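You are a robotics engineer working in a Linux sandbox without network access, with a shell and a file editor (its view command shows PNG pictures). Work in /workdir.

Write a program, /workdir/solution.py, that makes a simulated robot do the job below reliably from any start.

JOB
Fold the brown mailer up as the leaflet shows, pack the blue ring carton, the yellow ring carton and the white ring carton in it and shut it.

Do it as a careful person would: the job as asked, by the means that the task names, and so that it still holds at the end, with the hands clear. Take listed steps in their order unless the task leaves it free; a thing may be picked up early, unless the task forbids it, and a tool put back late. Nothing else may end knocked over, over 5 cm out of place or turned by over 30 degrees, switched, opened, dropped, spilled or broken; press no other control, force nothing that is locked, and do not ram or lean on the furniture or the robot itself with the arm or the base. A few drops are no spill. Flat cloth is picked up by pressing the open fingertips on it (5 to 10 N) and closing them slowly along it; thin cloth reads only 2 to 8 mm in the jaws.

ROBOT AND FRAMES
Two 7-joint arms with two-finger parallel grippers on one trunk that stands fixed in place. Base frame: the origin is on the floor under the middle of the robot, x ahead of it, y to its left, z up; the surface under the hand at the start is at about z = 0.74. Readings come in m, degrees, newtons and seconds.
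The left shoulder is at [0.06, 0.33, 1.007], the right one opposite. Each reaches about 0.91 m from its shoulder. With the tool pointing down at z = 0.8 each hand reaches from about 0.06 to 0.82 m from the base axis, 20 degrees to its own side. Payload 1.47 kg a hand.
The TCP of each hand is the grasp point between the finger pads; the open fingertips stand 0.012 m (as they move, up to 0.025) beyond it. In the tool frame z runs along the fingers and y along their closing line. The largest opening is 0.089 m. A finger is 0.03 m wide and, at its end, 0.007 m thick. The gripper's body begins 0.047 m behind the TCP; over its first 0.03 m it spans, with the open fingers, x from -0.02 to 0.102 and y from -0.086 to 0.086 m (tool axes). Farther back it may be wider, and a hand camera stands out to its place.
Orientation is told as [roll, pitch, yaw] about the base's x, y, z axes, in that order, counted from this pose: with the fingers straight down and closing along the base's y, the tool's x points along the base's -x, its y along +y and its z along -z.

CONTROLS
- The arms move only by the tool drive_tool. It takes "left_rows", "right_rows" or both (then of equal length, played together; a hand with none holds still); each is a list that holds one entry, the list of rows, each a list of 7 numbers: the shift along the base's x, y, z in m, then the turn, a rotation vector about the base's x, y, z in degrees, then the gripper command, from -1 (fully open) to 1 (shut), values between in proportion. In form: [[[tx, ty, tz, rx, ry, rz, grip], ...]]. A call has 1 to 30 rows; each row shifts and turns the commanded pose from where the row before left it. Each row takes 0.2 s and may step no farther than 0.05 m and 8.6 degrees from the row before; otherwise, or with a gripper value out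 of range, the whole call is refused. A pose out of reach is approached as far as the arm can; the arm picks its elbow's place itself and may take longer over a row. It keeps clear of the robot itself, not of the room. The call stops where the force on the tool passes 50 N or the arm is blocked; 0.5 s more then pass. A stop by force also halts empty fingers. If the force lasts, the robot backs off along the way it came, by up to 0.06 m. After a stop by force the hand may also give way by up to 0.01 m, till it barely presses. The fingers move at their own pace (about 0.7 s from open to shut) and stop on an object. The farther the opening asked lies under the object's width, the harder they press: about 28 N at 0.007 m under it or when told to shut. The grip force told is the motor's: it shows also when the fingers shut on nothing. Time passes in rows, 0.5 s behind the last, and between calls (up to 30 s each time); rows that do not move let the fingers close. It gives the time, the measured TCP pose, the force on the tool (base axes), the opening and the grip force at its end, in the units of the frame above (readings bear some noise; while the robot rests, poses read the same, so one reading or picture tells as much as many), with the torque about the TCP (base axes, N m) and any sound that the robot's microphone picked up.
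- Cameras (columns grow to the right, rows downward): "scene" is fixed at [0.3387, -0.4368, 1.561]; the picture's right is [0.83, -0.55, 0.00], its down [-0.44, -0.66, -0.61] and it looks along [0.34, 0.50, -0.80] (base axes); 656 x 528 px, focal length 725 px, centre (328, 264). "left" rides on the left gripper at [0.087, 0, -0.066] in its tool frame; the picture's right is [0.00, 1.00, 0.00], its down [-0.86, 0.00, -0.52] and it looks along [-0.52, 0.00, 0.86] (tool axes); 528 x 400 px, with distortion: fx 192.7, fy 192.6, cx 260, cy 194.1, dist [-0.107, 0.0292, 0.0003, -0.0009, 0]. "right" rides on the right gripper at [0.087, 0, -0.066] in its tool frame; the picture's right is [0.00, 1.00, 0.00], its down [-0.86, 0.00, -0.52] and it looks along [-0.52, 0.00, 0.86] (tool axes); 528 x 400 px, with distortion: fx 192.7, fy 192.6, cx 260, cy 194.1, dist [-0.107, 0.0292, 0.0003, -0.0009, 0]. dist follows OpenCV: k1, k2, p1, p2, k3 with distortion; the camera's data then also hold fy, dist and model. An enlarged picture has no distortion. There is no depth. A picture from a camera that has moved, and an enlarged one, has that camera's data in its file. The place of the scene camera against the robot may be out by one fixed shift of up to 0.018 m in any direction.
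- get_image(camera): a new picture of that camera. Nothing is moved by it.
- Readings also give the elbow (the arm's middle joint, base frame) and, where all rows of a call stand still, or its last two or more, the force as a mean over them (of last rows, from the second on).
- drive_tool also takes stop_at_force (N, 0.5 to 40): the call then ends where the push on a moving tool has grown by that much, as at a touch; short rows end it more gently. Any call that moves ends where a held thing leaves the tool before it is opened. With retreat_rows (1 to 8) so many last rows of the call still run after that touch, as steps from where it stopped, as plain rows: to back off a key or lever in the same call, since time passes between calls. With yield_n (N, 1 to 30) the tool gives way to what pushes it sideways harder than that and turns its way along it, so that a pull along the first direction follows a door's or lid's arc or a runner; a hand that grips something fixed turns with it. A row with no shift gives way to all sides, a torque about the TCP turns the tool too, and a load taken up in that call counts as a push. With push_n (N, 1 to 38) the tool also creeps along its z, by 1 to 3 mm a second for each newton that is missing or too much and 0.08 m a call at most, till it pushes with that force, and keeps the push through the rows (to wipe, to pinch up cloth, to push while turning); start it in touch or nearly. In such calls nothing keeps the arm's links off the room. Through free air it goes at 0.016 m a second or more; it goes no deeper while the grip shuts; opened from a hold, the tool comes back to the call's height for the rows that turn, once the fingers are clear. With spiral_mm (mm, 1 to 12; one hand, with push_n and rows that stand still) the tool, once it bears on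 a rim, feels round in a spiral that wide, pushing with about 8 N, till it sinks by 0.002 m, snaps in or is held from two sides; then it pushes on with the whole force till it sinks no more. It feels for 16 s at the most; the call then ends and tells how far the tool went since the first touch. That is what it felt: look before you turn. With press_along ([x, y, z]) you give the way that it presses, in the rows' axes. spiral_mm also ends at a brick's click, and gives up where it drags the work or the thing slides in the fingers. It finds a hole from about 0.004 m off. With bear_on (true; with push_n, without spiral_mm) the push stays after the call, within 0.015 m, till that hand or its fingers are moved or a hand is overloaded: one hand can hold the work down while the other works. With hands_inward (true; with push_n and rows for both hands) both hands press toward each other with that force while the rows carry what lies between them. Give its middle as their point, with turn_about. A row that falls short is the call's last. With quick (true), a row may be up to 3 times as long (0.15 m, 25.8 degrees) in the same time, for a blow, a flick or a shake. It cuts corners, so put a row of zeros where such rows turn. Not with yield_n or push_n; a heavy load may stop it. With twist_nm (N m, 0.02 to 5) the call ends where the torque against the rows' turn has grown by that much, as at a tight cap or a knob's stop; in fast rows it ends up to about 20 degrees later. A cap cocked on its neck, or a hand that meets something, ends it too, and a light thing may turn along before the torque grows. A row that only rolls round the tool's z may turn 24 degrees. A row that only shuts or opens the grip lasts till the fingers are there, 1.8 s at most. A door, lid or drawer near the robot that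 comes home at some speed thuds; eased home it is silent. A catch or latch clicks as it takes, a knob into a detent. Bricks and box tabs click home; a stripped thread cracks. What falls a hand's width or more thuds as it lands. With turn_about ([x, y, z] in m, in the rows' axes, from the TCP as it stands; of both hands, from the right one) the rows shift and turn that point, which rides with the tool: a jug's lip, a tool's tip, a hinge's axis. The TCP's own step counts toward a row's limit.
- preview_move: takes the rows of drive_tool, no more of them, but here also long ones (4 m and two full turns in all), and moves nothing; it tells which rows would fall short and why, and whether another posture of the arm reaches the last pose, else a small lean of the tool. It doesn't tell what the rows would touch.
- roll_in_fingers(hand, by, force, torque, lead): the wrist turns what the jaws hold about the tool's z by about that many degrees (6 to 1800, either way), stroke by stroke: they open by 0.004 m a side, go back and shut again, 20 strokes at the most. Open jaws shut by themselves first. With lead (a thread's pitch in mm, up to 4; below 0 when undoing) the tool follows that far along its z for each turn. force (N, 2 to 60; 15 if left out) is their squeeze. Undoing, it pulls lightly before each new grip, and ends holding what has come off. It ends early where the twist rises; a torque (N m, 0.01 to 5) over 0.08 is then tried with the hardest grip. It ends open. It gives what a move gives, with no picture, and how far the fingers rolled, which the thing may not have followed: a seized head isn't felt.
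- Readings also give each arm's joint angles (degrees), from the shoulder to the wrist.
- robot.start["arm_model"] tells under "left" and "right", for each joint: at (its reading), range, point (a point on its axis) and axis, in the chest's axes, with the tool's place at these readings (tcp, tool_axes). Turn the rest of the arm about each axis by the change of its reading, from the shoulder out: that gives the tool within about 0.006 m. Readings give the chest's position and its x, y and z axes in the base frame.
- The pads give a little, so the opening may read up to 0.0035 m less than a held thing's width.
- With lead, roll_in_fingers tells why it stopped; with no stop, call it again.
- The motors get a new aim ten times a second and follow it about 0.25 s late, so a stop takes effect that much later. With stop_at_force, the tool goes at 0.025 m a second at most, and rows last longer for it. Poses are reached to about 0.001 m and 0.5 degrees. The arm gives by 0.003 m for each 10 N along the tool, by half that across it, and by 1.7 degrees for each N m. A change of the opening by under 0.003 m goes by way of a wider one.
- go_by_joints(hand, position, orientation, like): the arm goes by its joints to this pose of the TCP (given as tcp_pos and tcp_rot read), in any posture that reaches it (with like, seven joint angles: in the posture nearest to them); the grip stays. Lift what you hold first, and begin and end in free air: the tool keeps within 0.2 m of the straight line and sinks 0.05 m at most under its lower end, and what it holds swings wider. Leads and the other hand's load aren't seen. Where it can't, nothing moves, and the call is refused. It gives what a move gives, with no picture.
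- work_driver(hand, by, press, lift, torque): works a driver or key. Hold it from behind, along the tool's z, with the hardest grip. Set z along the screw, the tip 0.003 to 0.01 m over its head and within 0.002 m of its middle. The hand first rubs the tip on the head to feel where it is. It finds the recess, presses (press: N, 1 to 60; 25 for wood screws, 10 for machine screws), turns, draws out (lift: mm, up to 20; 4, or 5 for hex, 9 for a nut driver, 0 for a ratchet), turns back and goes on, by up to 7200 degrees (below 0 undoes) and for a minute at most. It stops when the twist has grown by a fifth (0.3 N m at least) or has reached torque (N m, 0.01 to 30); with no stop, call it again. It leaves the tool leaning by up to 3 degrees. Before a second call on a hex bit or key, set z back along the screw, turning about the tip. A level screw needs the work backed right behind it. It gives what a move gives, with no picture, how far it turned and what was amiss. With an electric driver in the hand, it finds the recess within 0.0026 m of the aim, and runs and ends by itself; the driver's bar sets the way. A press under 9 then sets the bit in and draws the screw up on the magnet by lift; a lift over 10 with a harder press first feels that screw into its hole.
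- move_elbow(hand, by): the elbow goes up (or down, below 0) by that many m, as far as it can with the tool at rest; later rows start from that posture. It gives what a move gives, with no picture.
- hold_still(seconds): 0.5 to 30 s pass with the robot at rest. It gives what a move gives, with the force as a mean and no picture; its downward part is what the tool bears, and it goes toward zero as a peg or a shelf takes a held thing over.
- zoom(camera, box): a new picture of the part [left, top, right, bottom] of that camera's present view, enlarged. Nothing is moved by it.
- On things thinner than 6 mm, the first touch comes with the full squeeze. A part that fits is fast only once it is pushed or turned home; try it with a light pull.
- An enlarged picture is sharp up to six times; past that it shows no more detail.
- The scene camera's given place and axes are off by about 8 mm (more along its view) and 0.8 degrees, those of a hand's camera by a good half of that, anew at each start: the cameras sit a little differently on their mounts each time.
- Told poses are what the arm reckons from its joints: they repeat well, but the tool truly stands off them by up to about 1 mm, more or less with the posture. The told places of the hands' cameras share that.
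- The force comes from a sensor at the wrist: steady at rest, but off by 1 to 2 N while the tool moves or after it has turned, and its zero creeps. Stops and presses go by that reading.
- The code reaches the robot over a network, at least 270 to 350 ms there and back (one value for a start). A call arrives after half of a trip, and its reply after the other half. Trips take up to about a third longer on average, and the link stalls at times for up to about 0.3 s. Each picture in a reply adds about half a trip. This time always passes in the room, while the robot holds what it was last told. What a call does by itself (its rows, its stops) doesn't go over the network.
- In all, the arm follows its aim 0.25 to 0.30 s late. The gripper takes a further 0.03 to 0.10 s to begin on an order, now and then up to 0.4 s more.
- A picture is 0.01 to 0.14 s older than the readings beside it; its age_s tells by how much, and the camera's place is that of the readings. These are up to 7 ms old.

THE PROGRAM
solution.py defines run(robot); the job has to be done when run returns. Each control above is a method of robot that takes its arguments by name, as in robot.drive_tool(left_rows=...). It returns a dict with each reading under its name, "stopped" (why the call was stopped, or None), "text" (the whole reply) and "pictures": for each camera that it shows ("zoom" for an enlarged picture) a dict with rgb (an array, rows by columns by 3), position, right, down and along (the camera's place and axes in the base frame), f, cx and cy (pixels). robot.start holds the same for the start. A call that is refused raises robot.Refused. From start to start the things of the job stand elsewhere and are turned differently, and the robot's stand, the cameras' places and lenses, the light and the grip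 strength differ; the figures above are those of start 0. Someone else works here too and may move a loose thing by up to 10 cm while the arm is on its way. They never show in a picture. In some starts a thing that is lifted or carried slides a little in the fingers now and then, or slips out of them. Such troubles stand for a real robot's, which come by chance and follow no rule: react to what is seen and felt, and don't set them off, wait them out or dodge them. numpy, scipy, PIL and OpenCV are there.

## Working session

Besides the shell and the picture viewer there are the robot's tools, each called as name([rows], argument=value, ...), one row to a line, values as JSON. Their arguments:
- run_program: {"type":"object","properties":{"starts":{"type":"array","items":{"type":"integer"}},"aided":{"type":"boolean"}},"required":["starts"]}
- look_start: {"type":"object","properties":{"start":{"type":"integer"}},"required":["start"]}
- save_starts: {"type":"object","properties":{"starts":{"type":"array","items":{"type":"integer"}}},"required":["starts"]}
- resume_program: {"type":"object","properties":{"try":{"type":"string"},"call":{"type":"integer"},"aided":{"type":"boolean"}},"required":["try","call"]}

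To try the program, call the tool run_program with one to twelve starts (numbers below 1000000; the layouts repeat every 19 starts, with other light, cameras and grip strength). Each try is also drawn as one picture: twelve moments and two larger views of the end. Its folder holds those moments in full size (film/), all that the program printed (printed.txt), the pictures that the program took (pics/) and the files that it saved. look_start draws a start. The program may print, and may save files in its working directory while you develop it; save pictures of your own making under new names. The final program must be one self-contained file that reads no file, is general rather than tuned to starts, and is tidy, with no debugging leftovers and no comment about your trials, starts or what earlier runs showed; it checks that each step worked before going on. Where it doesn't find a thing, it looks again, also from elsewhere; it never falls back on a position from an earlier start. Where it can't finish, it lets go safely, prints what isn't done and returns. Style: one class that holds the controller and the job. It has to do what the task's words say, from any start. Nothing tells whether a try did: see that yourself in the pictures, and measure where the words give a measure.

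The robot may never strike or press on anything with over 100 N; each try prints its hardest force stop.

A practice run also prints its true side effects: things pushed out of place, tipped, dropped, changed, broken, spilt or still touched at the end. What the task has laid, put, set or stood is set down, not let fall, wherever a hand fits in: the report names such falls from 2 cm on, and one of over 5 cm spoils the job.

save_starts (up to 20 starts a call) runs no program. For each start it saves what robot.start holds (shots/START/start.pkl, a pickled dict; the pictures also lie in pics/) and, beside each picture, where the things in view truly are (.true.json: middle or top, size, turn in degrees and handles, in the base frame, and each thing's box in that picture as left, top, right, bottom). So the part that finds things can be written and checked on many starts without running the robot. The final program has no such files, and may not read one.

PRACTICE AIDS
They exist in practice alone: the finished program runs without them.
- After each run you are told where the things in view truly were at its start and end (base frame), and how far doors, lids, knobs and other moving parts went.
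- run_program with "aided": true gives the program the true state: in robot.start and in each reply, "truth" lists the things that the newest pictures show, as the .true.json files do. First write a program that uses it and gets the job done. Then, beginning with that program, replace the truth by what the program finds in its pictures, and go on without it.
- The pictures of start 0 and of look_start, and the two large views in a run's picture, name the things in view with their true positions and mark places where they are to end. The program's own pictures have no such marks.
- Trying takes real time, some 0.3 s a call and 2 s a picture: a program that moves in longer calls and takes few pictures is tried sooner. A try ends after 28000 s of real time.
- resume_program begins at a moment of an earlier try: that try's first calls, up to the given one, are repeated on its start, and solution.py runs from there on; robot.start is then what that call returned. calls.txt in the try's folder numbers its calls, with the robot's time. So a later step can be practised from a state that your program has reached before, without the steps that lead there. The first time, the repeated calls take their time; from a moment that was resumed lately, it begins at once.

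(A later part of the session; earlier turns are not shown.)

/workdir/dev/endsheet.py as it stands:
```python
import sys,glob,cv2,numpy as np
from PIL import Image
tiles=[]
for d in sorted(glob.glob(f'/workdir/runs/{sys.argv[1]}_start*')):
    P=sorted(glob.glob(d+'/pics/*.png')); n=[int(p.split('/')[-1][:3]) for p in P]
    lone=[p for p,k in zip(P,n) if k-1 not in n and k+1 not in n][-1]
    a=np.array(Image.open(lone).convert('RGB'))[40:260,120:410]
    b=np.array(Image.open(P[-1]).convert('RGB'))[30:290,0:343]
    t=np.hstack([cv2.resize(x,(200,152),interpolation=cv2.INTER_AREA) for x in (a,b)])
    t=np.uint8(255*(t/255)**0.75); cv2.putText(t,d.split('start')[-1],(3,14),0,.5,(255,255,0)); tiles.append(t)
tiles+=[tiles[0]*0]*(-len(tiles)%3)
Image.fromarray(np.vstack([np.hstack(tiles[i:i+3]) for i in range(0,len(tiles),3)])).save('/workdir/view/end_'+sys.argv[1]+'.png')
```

```bash
cd /workdir; md5sum solution.py dev/old/final_a.py; wc -l solution.py; cd dev; python endsheet.py 057; ls ../runs/057_start215; ls ../runs/057_start215/film; cat ../runs/057_start215/printed.txt
```

```text
4ebc0701c650615d15b2378cad483752  solution.py
4ebc0701c650615d15b2378cad483752  dev/old/final_a.py
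1278 solution.py
calls.txt
film
film.png
pics
printed.txt
solution.py
00_0s.png
01_38s.png
02_63s.png
03_102s.png
04_152s.png
05_226s.png
06_282s.png
07_392s.png
08_547s.png
09_716s.png
10_798s.png
11_896s.png
A try to raise and roll the right side wall failed: the inner wall did not go down
A try to raise and roll the right side wall failed: stopped in row 21 (right hand): the arm was blocked; the commanded pose is now the measured one
A try to raise and roll the right side wall failed: stopped in row 8 (right hand): the force on the tool passed its limit at 50 N (the readings are from after the stop); the commanded pose is now the measured one
A try to raise and roll the right side wall failed: the inner wall did not go down
A try to raise and roll the right side wall failed: the inner wall did not go down
A try to raise and roll the right side wall failed: the inner wall did not go down
Not done: raise and roll the right side wall; click the right wall's tabs home; pack the blue carton; pack the yellow carton; pack the white carton; fold the right wing; bend the tuck flap; fold the left wing; tuck the flap in; press the lid shut
```

View /workdir/view/end_057.png

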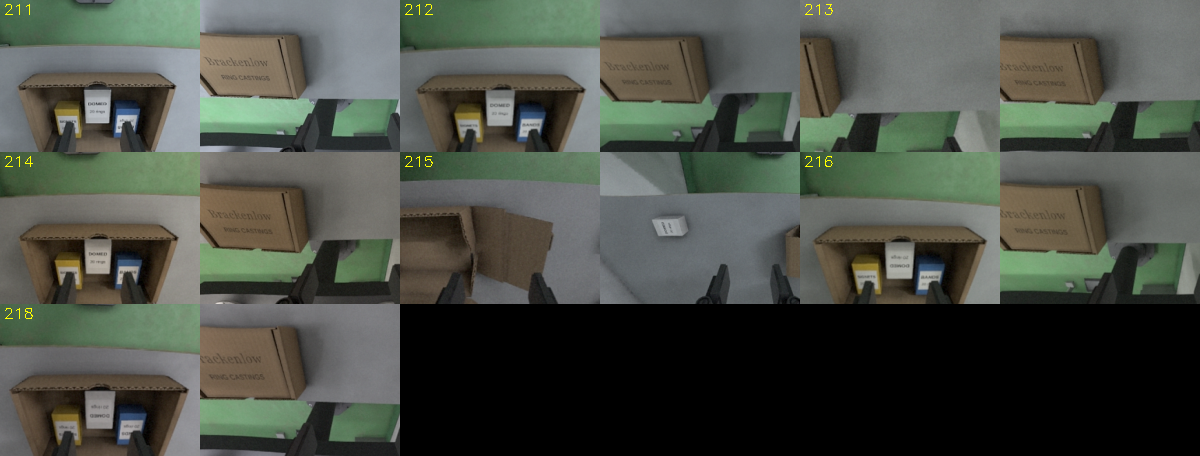

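```bash
cd /workdir; ls runs/057_start213/pics | grep png | tail -12; ls runs/057_start215/pics | grep png | tr '\n' ' '; cat dev/p/fold.py
```

```text
397_left.png
398_right.png
423_left.png
424_right.png
443_left.png
444_right.png
469_left.png
470_right.png
498_left.png
500_right.png
505_left.png
506_right.png
000_left.png 000_right.png 000_scene.png 001_left.png 002_right.png 008_left.png 009_right.png 015_left.png 016_right.png 023_left.png 035_left.png 040_left.png 051_left.png 057_right.png 067_right.png 075_left.png 076_right.png 081_left.png 082_right.png 090_left.png 091_right.png 094_left.png 095_right.png 105_left.png 106_right.png 111_left.png 112_right.png 119_left.png 120_right.png 122_left.png 123_right.png 130_left.png 131_right.png 160_left.png 161_right.png 181_left.png 182_right.png 207_left.png 208_right.png 228_left.png 229_right.png 268_right.png 281_left.png 310_left.png 311_right.png 336_left.png 337_right.png 355_left.png 356_right.png 373_left.png 374_right.png 400_left.png 401_right.png 427_left.png 428_right.png 
    # ---- Sliding the blank ----

    def cage(self, hold, place, slack, height):
        """Poses with each hand's fingers in a notch of the blank; hold gives the notches and the hands' yaws against it."""
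        return {hand: np.r_[placed([*notch + slack * np.sign(notch), height + 1.2], place, self.table),
                            place[2] + yaw, polar(11 * np.sign(notch[0]), place[2] + 90), 0]
                for hand, notch, yaw in zip(HANDS, *hold)}

    def cage_fits(self, hold, place):
        """Whether both hands reach this hold, uncrossed and over the table."""
        poses = self.cage(hold, place, 0, 0)
        across = poses["left"] - poses["right"]
        nearest = self.edge + 4 - 9 * abs(np.cos(np.radians(place[2])))
        return across[1] > 0.55 * abs(across[0]) and all(
            pose[0] > nearest and in_reach(hand, pose) and 5 < spin(hand, pose) < 250 for hand, pose in poses.items())

    def plan_stroke(self, goal):
        """The hold that takes the blank farthest toward goal, and the places on its way."""
        middles = [place + np.r_[polar(50, place[2]), 0] for place in (self.place, goal)]
        if abs(self.place[2]) > 65:
            middles.insert(1, np.r_[self.edge + 175, np.sign(self.place[2]) * np.array([-60, 55])])
        way = [middle - np.r_[polar(50, middle[2]), 0] for start, end in zip(middles, middles[1:])
               for middle in np.linspace(start, end, int(np.linalg.norm((end - start) * (1, 1, 3.5)) / 4.5) + 2)]
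        holds = itertools.product([*NOTCH_PAIRS, *NOTCH_PAIRS[:, ::-1]], itertools.product((0, 180, -180, 360), (0, -180, 180, -360)))
        strokes = [(hold, list(itertools.takewhile(lambda place: self.cage_fits(hold, place), way))) for hold in holds]
        return max(strokes, key=lambda stroke: len(stroke[1]))

    def slide_blank(self):
        """Bring the blank square before the robot, with its front wall hanging over the table's edge."""
        goal = np.array([self.edge + 84, self.work_y, 0])
        for _ in range(8):
            if (abs(self.place - goal) < (4, 12, 2.5)).all():
                return
            hold, way = self.plan_stroke(goal + np.sign(goal - self.place) * (3, 0, 0))
            if not way:
                break
            self.travel(self.cage(hold, way[0], 7, 70), height=70)
            self.locate()
            if (abs(wrap(self.place - way[0])) > (8, 8, 3)).any():
                continue
            way[0] = way[0] + wrap(self.place - way[0])
            self.travel(self.cage(hold, way[0], 7, 8), height=35)
            self.settle()
            self.move(self.cage(hold, way[0], 7, 0), step=4)
            stages = [(way[0], 7), (way[0], 7), (way[0], 4), *((place, 0.7) for place in way), (way[-1], 5)]
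            self.move({hand: [self.cage(hold, *stage, 0)[hand] for stage in stages] for hand in HANDS}, step=7, push_n=3)
            self.move(self.cage(hold, way[-1], 7, 70))
            self.settle()
            self.place = way[-1]
            self.locate()
        raise RuntimeError("the blank did not get to its place")

    # ---- Back and front walls ----

    def behind_lid(self, angle):
        """From the side, under the lid while that is raised by this angle."""
        y, z = polar(125, angle) + polar(np.interp(angle, (15, 90), (26, 15)), angle - 90) + (57.4, 1.5)
        return self.pose((100, y, z), np.interp(angle, (60, 120), (-90, -180)), (np.interp(angle, (60, 120), (62, 50)), 0))

    def on_back_wall(self, angle, x=75, radius=45):
        """A fingertip on the outside of the back wall at this angle."""
        y, z = polar(radius, angle) + polar(5.5, angle - 90) + (57.4, 1.5)
        return self.pose((x, y, z), -180, (40, 0), at=(-12, 5, -4))

    def under_front_wall(self, angle):
        """The fingers' flank against the rim of the front wall at this angle."""
        y, z = polar(51, angle) + polar(1.5, angle - 90) + (57.4, 1.5)
        lean, depth = np.interp(angle, (40, 100), (-20, -10)), np.interp(angle, (0, 100), (24, 18))
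        return self.pose((65, -y, z), -180, (5, lean), at=(16, 0, -depth))

    def on_front_wall(self, angle):
        """The fingertips on the outside of the front wall at this angle."""
        y, z = polar(45, angle) + polar(1.5, angle - 90) + (57.4, 1.5)
        return self.pose((65, -y, z), -180, (5, -10), at=(15.5, 0, -1))

    def overbend(self, on_wall, angles):
        """Push a wall far past upright, so that it springs back to nearly upright."""
        for angle in angles:
            self.move({"right": on_wall(angle)}, step=3)
            if np.linalg.norm(self.force("right")) > 28:
                break

    def raise_back_wall(self):
        """Tip the blank over the table's edge, get under the lid, hold the base down and swing the lid up."""
        self.side = 1
        self.slide_blank()
        self.firm = side_wall(-1) + side_wall(1)
        self.travel({"left": self.pose((-25, -106, 12), 0, (-10, 0), at=(-14, 0, 0)),
                     "right": self.pose((150, 180, 19), -90, (62, 0))}, height=60)
        self.shift("left", (0, 0, -20), step=2.5, rest=2)
        self.move({"right": self.pose((100, 180, 19), -90, (62, 0))}, step=15)
        self.shift("left", (0, 0, 20), step=3)
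        self.travel({"left": self.pose((-15, -35, 23), 0, (0, -30), OPEN, at=(14, 0, 0))}, height=45)
        self.press("left", 20)
        self.move({"right": [self.behind_lid(angle) for angle in range(20, 121, 5)]}, step=11)
        self.move({"right": [self.on_back_wall(120, x, radius) for x, radius in ((85, 95), (75, 62), (75, 45))]}, step=10)
        self.overbend(self.on_back_wall, (150, 155, 160, 165, 170))
        away = [self.pose(point, -180, (45, 0)) for point in ((80, 70, 45), (100, 140, 45), (190, 140, 60))]
        self.move({"right": [self.on_back_wall(angle) for angle in (150, 135, 120)] + away}, step=12)
        self.let_go("left")
        self.confirm({("back", 0): (70, 50), ("lid", 0): (0, -30)})

    def raise_front_wall(self):
        """Hold the base down and lift the wall from below the table's edge."""
        overhangs = self.under_front_wall(20)[0] < self.edge - 20
        lowest = self.table + (-40 if overhangs else 9)
        self.travel({"left": self.pose((-50, 2, 9), 0, (1, -6), OPEN, at=(14, 0, 0))}, height=70)
        self.press("left", 6, 27)
        self.travel({"right": self.pose((65, -135, 60), -180, (5, -10))}, height=60)
        self.move({"right": [at_least(self.pose((65, y, z), -180, (5, -20)), lowest) for y, z in ((-134, 8), (-121, -27))]}, step=12)
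        self.move({"right": [at_least(self.under_front_wall(angle), lowest) for angle in range(0, 101, 10)]}, step=5)
        self.overbend(self.on_front_wall, (120, 138, 144))
        self.move({"right": [self.on_front_wall(angle) for angle in (135, 120, 100, 80, 60)]}, step=12)
        self.shift("right", self.along((0, -15, 40)))
        self.let_go("left")
        self.confirm({("front", 0): (70, 50)})

    # ---- Ears ----

    def hold_front_wall(self):
        self.travel({self.holder: self.pose((-55, -66, 24), 270, (-10, 0), 50)}, height=75)
        self.move({self.holder: self.pose((-55, -57.4, 24), 270, (-10, 0), CARD)}, step=3)
        self.pinch(self.holder, "front wall")
        self.shift(self.holder, (0, 0, -2.5), rest=1)

    def keep_handy(self):
        """While the front wall stands free, pull the mailer by it to where both hands work well, if it isn't there."""
        if self.folds.get(("front", 0), 0) < 50 or self.lid_lowered():
            return
        x, y, turn = self.place
        if not max(self.edge + 62, 420) < x < max(self.edge + 90, 575) or abs(y - self.work_y) > 35 or abs(turn) > 10:
            self.hold_front_wall()
            self.place = np.array([max(self.edge + 72, 450), self.work_y, 0])
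            self.move({self.holder: [above(self.aim[self.holder], 2.5), self.pose((-55, -57.4, 24), 270, (-10, 0))]}, step=8)
            self.let_go(self.holder)
            self.inspect()

    def on_ear(self, end, angle, radius=36):
        """Behind the back (end 1) or front (end -1) ear, which is bent by this angle."""
        x, y = polar(radius, angle) + polar(1.5, angle - 90)
        lean = (np.interp(angle, (30, 120), (28, 5)), np.interp(angle, (50, 140), (0, -27))) if end > 0 else (5, 0)
        return self.pose((92.6 + x, end * (59 - y + 6.5 * np.cos(np.radians(angle))), 27), -270, lean, at=(-15, 0, -2))

    def fold_ears(self, side):
        """Push both ears of one side far in, so that they spring back to nearly square."""
        self.side = side
        self.hold_front_wall()
        for end, bend in ((1, 174), (-1, 153)):
            start = self.offset(self.on_ear(end, 0, 33), (0, end * 38, 0))
            self.travel({self.worker: self.offset(start, (20, 0, 50))}, height=65)
            self.move({self.worker: start}, step=20)
            self.move({self.worker: [self.on_ear(end, angle) for angle in np.linspace(0, bend, 12)]}, step=10)
            way = [self.on_ear(end, angle) for angle in (140, 110, 80, 50)]
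            self.move({self.worker: way + [above(self.on_ear(end, 30, 75), 50)]}, step=20)
        self.let_go(self.holder)
        self.confirm({("back ear", side): (80, 55), ("front ear", side): (80, 55)})

    # ---- Side walls ----

    def hold_side_wall(self, y, z, lean):
        self.travel({self.holder: self.pose((-97, y, z), 0, (0, lean), 36)}, height=80)
        self.move({self.holder: self.pose((-92.4, y, z), 0, (0, lean), 5.5)}, step=2, rest=3)
        if self.opening(self.holder) < 7:
            raise RuntimeError("the fingers missed the side wall")
        self.shift(self.holder, (0, 0, -1))

    def on_side_wall(self, x, z, lean=0, opening=60):
        """The back edge of the inner fingertip at (x, z)."""
        return self.pose((x, -3, z), 0, (lean, 0), opening, at=(0, opening / 2 + 6.5, 0))

    def under_side_wall(self, angle):
        """Against the outside of the unrolled side wall, which is raised by this angle."""
        x, z = polar(110, angle) + (104.3, -np.interp(angle, (20, 90), (26, 20)))
        return self.on_side_wall(x, z, np.interp(angle, (20, 45), (0, 10)))

    def over_side_wall(self, angle):
        """Against the inner half of the upright wall, which is rolled over by this angle."""
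        x, z = polar(np.interp(angle, (0, 90), (40, 49)), 90 + angle) + polar(np.interp(angle, (0, 90), (1.5, 5)), angle)
        return self.on_side_wall(95.8 + x, 56.5 + z, 10)

    def astride_side_wall(self, angle):
        """One finger outside the wall, the other on its inner half, which is rolled over by this angle."""
        x, z = polar(np.interp(angle, (100, 150), (40, 46)), 90 + angle) + polar(1.5, angle)
        x, z = x + 89, z + np.interp(angle, (160, 180), (56.5, 59))
        lean = np.interp(angle, (110, 160), (10, 0))
        opening = (np.interp(angle, (100, 130), (108, 97.3)) - x) / np.cos(np.radians(lean))
        return self.pose((x, -3, z), 0, (lean, 0), opening, at=(0, opening / 2, 0))

    def lift_side_wall(self):
        """Tip the mailer with the holding hand, get a finger under the flat side wall and push it upright."""
        self.firm = side_wall(-self.side) + [("base", 0), ("front", 0)] * (self.side > 0)
        level = self.aim[self.holder]
        tilted = [above(self.turned(level, (-95.8, 0, 0), (0, -1, 0), tilt), tilt / 3) for tilt in range(8)]
        self.travel({self.worker: self.on_side_wall(228, 5)}, height=70)
        self.move({self.holder: tilted[1::2]}, rest=1)
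        self.move({self.worker: self.on_side_wall(212, 8)}, step=5)
        self.move({self.worker: [self.under_side_wall(angle) for angle in range(20, 91, 5)], self.holder: tilted[6::-1]}, step=12)

    def check_back_wall(self):
        """Look from the side whether the back wall has come upright; the wing on that side is a little bent from raising it."""
        self.travel({self.holder: self.home(self.holder, self.aim[self.holder][3])})
        views, folds = self.look([self.holder]), {**self.folds, **BOXED, ("wing", 1): 9}
        if self.seen_fold(views, ("back", 0), folds, self.fit_mailer(views, self.place)[0], step=1) < 85:
            raise RuntimeError("the back wall did not come upright")

    def square_walls(self):
        """Pull the front and back walls upright by their ears, then hold them so by the ears of the other side."""
        worker, holder = self.worker, self.holder
        self.travel({worker: self.pose((98, 6, 30), opening=30)}, height=120)
        self.move({worker: self.pose((92.6, 6, 30), opening=CARD)}, step=2)
        self.pinch(worker, "ears")
        self.shift(worker, self.along((0, -3, -21)), step=4, rest=2)
        self.hold_height(worker, self.table + 5.5)
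        self.grip(holder, 30)
        self.travel({holder: self.pose((2, -2, 9), 270, (-12, 0), 7, at=(-14, 0, 0))}, height=70)
        self.press(holder, 6, 26)
        self.hold_height(worker, self.table + 5.5)
        relief = 3.3 if self.force(worker)[2] > 14 else 1.5
        self.move({worker: above(self.measured(worker), relief)}, step=4, rest=1)
        self.hold_height(worker, self.aim[worker][2])
        self.let_go(holder)
        self.check_back_wall()
        self.travel({holder: self.pose((-97, 2, 18), opening=30)}, height=80)
        self.move({holder: self.pose((-92.6, 2, 18), opening=10)}, step=2)
        self.press(holder, 15)
        self.pinch(holder, "ears")

    def roll_side_wall(self):
        """Roll the upright wall's inner half over the ears, squeeze it down and seat it."""
        hand, self.clicks = self.worker, 0
        self.move({hand: [self.over_side_wall(angle) for angle in range(10, 91, 10)]}, step=10)
        self.move({hand: [self.astride_side_wall(angle) for angle in (100, 110, 120, 130, 140, 150, 158, 166, 173, 180)]}, step=3)
        self.grip(hand, 0, rest=2)
        for _ in range(TRIES):
            if self.opening(hand) > 11:
                self.move({hand: [self.pose((92.4, -3, 16), 0, (lean, 0)) for lean in (4, 8, 4, 0, -3, 0)]}, rest=2)
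        if not 7 < self.opening(hand) < 11:
            raise RuntimeError("the inner wall did not go down")
        self.seat_side_wall()
        self.folds.update({**BOXED, ("top", self.side): 90})
        self.firm += side_wall(self.side) + [("base", 0)]
        self.confirm({("outer", self.side): (90, 70), ("inner", self.side): (90, 70)})

    def seat_side_wall(self):
        """With the fingers astride the rolled wall, press it down with the palm, last with the other hand's grip eased."""
        hand = self.worker
        leaning, seating = self.pose((92.4, 10, 34), 0, (0, -35), 12), self.pose((92.4, 28, 23), 0, (0, -35), 9.5)
        self.grip(hand, 12)
        for push in (24, 28, 32):
            self.move({hand: [leaning, seating]}, step=6)
            self.press(hand, 8, push)
            self.move({hand: seating}, step=6)
            if self.clicks >= 2:
                break
        self.grip(self.holder, 12)
        self.press(hand, 8, 30)
        self.move({hand: [seating, np.r_[leaning[:6], 30], self.pose((92.4, -3, 24), opening=30)]}, step=10)
        self.let_go(*HANDS)

    def latch_side_wall(self):
        """Press the wall down again if its tabs have not clicked yet."""
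        if not self.clicks:
            self.travel({self.worker: self.pose((92.4, -3, 24), opening=30)}, height=80)
            self.seat_side_wall()
            self.inspect()
        if not self.clicks:
            raise RuntimeError("the tabs were not heard to click")

    def make_first_side_wall(self):
        """Crease the left wall so that it stays off the table, square the ears, and roll the wall over them."""
        self.side = -1
        self.hold_front_wall()
        self.lift_side_wall()
        away = [self.on_side_wall(215, 60), self.on_side_wall(215, 120)]
        self.move({self.worker: [self.under_side_wall(angle) for angle in (75, 60, 45)] + away})
        self.square_walls()
        self.grip(self.worker, 10)
        self.travel({self.worker: self.pose((130, -3, 110), opening=60)}, height=110)
        if self.seen_fold(self.look([self.worker]), ("front", 0), {**self.folds, **BOXED}, self.place) < 80:
            raise RuntimeError("the front wall sprang back")
        self.travel({self.worker: self.on_side_wall(222, 20, 10)}, height=110)
        self.move({self.worker: [self.under_side_wall(angle) for angle in range(30, 91, 5)]}, step=12)
        self.roll_side_wall()

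    def make_second_side_wall(self):
        self.side = 1
        self.hold_side_wall(-3, 26, 0)
        self.lift_side_wall()
        self.roll_side_wall()
```

View /workdir/runs/057_start215/film.png

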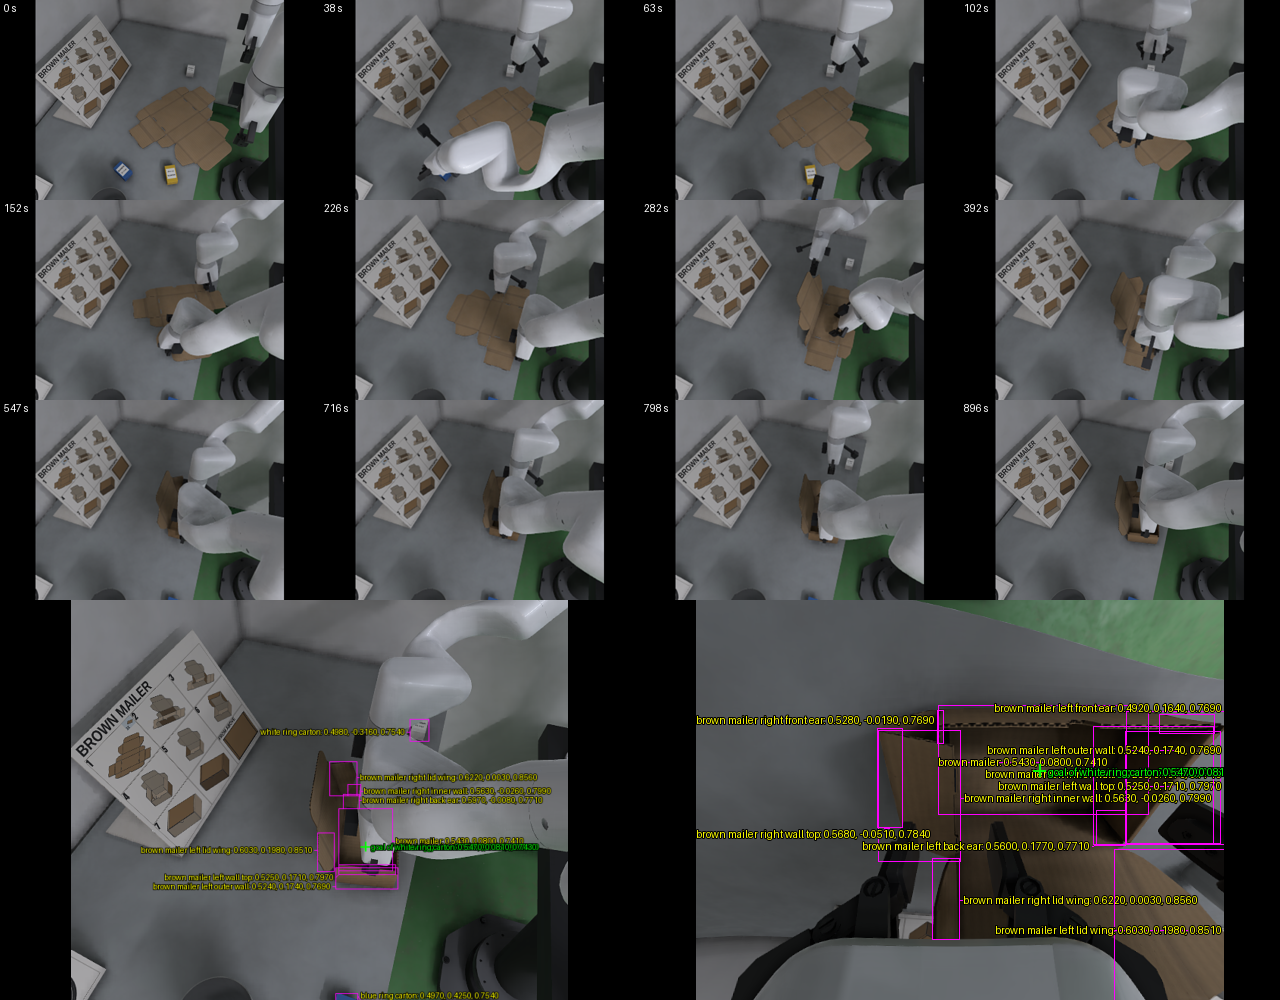

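```bash
cd /workdir; sed -n 225,340p runs/057_start215/calls.txt | cut -c1-140; cat dev/p/job.py
```

```text
225 500.9 s drive_tool
226 501.3 s get_image
227 503.2 s drive_tool
228 509.5 s go_by_joints
229 511.5 s drive_tool
230 514.9 s drive_tool
231 516.3 s drive_tool
232 519.0 s drive_tool
233 520.6 s drive_tool
234 522.0 s drive_tool
235 528.0 s drive_tool
236 529.6 s drive_tool
237 531.5 s drive_tool
238 531.8 s get_image
239 534.7 s drive_tool
240 540.4 s drive_tool
241 544.2 s drive_tool
242 547.0 s drive_tool
243 552.1 s drive_tool
244 553.7 s drive_tool
245 555.7 s drive_tool
246 558.3 s drive_tool
247 560.5 s drive_tool
248 562.2 s drive_tool
249 564.6 s drive_tool
250 567.1 s drive_tool
251 568.5 s drive_tool
252 570.1 s drive_tool
253 572.5 s drive_tool
254 575.6 s drive_tool
255 577.0 s drive_tool
256 578.7 s drive_tool
257 580.4 s drive_tool
258 582.8 s drive_tool
259 584.3 s drive_tool
260 587.3 s drive_tool
261 589.0 s drive_tool
262 590.2 s drive_tool
263 591.6 s drive_tool
264 593.6 s drive_tool
265 593.9 s get_image
266 594.4 s get_image
267 596.8 s drive_tool
268 599.9 s drive_tool
269 601.9 s drive_tool
270 603.0 s drive_tool
271 604.8 s drive_tool
272 608.3 s drive_tool
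273 610.1 s drive_tool
274 611.8 s drive_tool
275 615.6 s drive_tool
276 619.0 s drive_tool
277 624.1 s drive_tool
278 625.5 s drive_tool
279 628.0 s drive_tool
280 630.4 s drive_tool
281 632.9 s drive_tool
282 635.3 s drive_tool
283 637.7 s drive_tool
284 640.2 s drive_tool
285 642.0 s drive_tool
286 643.6 s drive_tool
287 645.0 s drive_tool
288 646.9 s drive_tool
289 647.1 s get_image
290 647.6 s get_image
291 652.8 s drive_tool
292 655.8 s drive_tool
293 657.8 s drive_tool
294 658.9 s drive_tool
295 660.9 s drive_tool
296 664.3 s drive_tool
297 666.2 s drive_tool
298 667.8 s drive_tool
299 671.7 s drive_tool
300 674.6 s drive_tool
301 680.1 s drive_tool
302 681.6 s drive_tool
303 682.9 s drive_tool
304 685.1 s drive_tool
305 686.3 s drive_tool
306 688.4 s drive_tool
307 688.7 s get_image
308 689.1 s get_image
309 694.3 s drive_tool
310 697.3 s drive_tool
311 699.4 s drive_tool
312 700.4 s drive_tool
313 702.4 s drive_tool
314 705.8 s drive_tool
315 707.7 s drive_tool
316 709.3 s drive_tool
317 713.2 s drive_tool
318 716.0 s drive_tool
319 718.2 s drive_tool
320 719.8 s drive_tool
321 721.2 s drive_tool
322 722.5 s drive_tool
323 724.4 s drive_tool
324 724.7 s get_image
325 725.1 s get_image
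326 730.8 s drive_tool
327 733.8 s drive_tool
328 735.9 s drive_tool
329 736.9 s drive_tool
330 738.7 s drive_tool
331 742.2 s drive_tool
332 744.0 s drive_tool
333 745.6 s drive_tool
334 749.5 s drive_tool
335 752.4 s drive_tool
336 757.4 s drive_tool
337 758.9 s drive_tool
338 761.3 s drive_tool
339 763.8 s drive_tool
340 766.3 s drive_tool


class Packer:
    """The controller of both arms and the job that they do."""

    def __init__(self, robot):
        self.robot = robot
        self.reading = robot.start
        self.aim = {hand: np.r_[np.zeros(6), OPEN] for hand in HANDS}
        self.settle()
        self.camera_error = {hand: np.zeros(6) for hand in HANDS}
        self.cast = {hand: colour_cast(robot.start["pictures"][hand]) for hand in HANDS}
        self.table = 740.0
        self.edge = None
        self.work_y = 0
        self.place = None
        self.folds = {}
        self.firm = list(PANELS)
        self.cartons = {}
        self.unsure = set()
        self.balked = []
        self.side = 1
        self.load = None
        self.clicks = 0

    def steps(self):
        """The job in order: words, method and arguments of each step."""
        return [
            ("find the mailer and the cartons", self.survey),
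            *((f"clear the {colour} carton out of the way", self.clear_away, colour) for colour in CARTON_SEATS),
            ("look at the blank again", self.inspect),
            ("raise the back wall", self.raise_back_wall),
            ("raise the front wall", self.raise_front_wall),
            ("fold the right ears in", self.fold_ears, 1),
            ("fold the left ears in", self.fold_ears, -1),
            ("raise and roll the left side wall", self.make_first_side_wall),
            ("click the left wall's tabs home", self.latch_side_wall),
            ("raise and roll the right side wall", self.make_second_side_wall),
            ("click the right wall's tabs home", self.latch_side_wall),
            *((f"pack the {colour} carton", self.pack, colour) for colour in CARTON_SEATS),
            ("fold the right wing", self.fold_wing, 1),
            ("bend the tuck flap", self.bend_flap),
            ("fold the left wing", self.fold_wing, -1),
            ("tuck the flap in", self.tuck_flap),
            ("press the lid shut", self.shut_lid),
        ]

    def work(self):
        steps = self.steps()
        while steps and self.attempt(*steps[0]):
            steps.pop(0)
        print("Not done: " + "; ".join(step[0] for step in steps) if steps else "The mailer is packed and shut.")

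    def attempt(self, words, step, *arguments):
        """Do a step; where it or its check fails, let go, look and try again."""
        for again in range(TRIES):
            try:
                if again and self.cartons:
                    self.take_stock()
                self.keep_handy()
                step(*arguments)
                return True
            except (RuntimeError, self.robot.Refused) as trouble:
                print(f"A try to {words} failed: {trouble}")
                self.let_go_safely()
        return False

    def take_stock(self):
        """Find the mailer anew and, while its walls are being folded, clear away any carton that has come into their way."""
        views = self.inspect()
        for colour in CARTON_SEATS if self.folds and ("top", 1) not in self.folds else ():
            carton = self.seen_carton(views, colour)
            if carton and carton.score > 0.65:
                self.cartons[colour] = carton
                self.clear_away(colour)

    def give_up_load(self):
        """Set down what is carried, or note where it was lost."""
        if self.load:
            hand, colour = self.load
            self.cartons[colour].place = self.aim[hand][[0, 1, 3]]
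            self.unsure.add(colour)
            self.reading = self.robot.hold_still(seconds=1)
            if self.holds(hand):
                self.park(hand, colour)

    def let_go_safely(self):
        for action in (self.give_up_load, lambda: self.let_go(*HANDS)):
            try:
                action()
            except (RuntimeError, self.robot.Refused) as trouble:
                print(f"While letting go: {trouble}")
            self.load = None
```

```bash
cd /workdir; python - <<'E'
from PIL import Image, ImageDraw
fs=['runs/057_start215/pics/%s.png'%n for n in '228_left 229_right 268_right 281_left 310_left 311_right 336_left 337_right'.split()]+['runs/057_start213/pics/498_left.png']
im=Image.new('RGB',(528*3,400*3))
for i,f in enumerate(fs):
    a=Image.open(f).convert('RGB'); ImageDraw.Draw(a).text((3,3),f[5:],fill=(255,255,0)); im.paste(a,(i%3*528,i//3*400))
im.save('view/f215.png')
E
```

```text
(no output)
```

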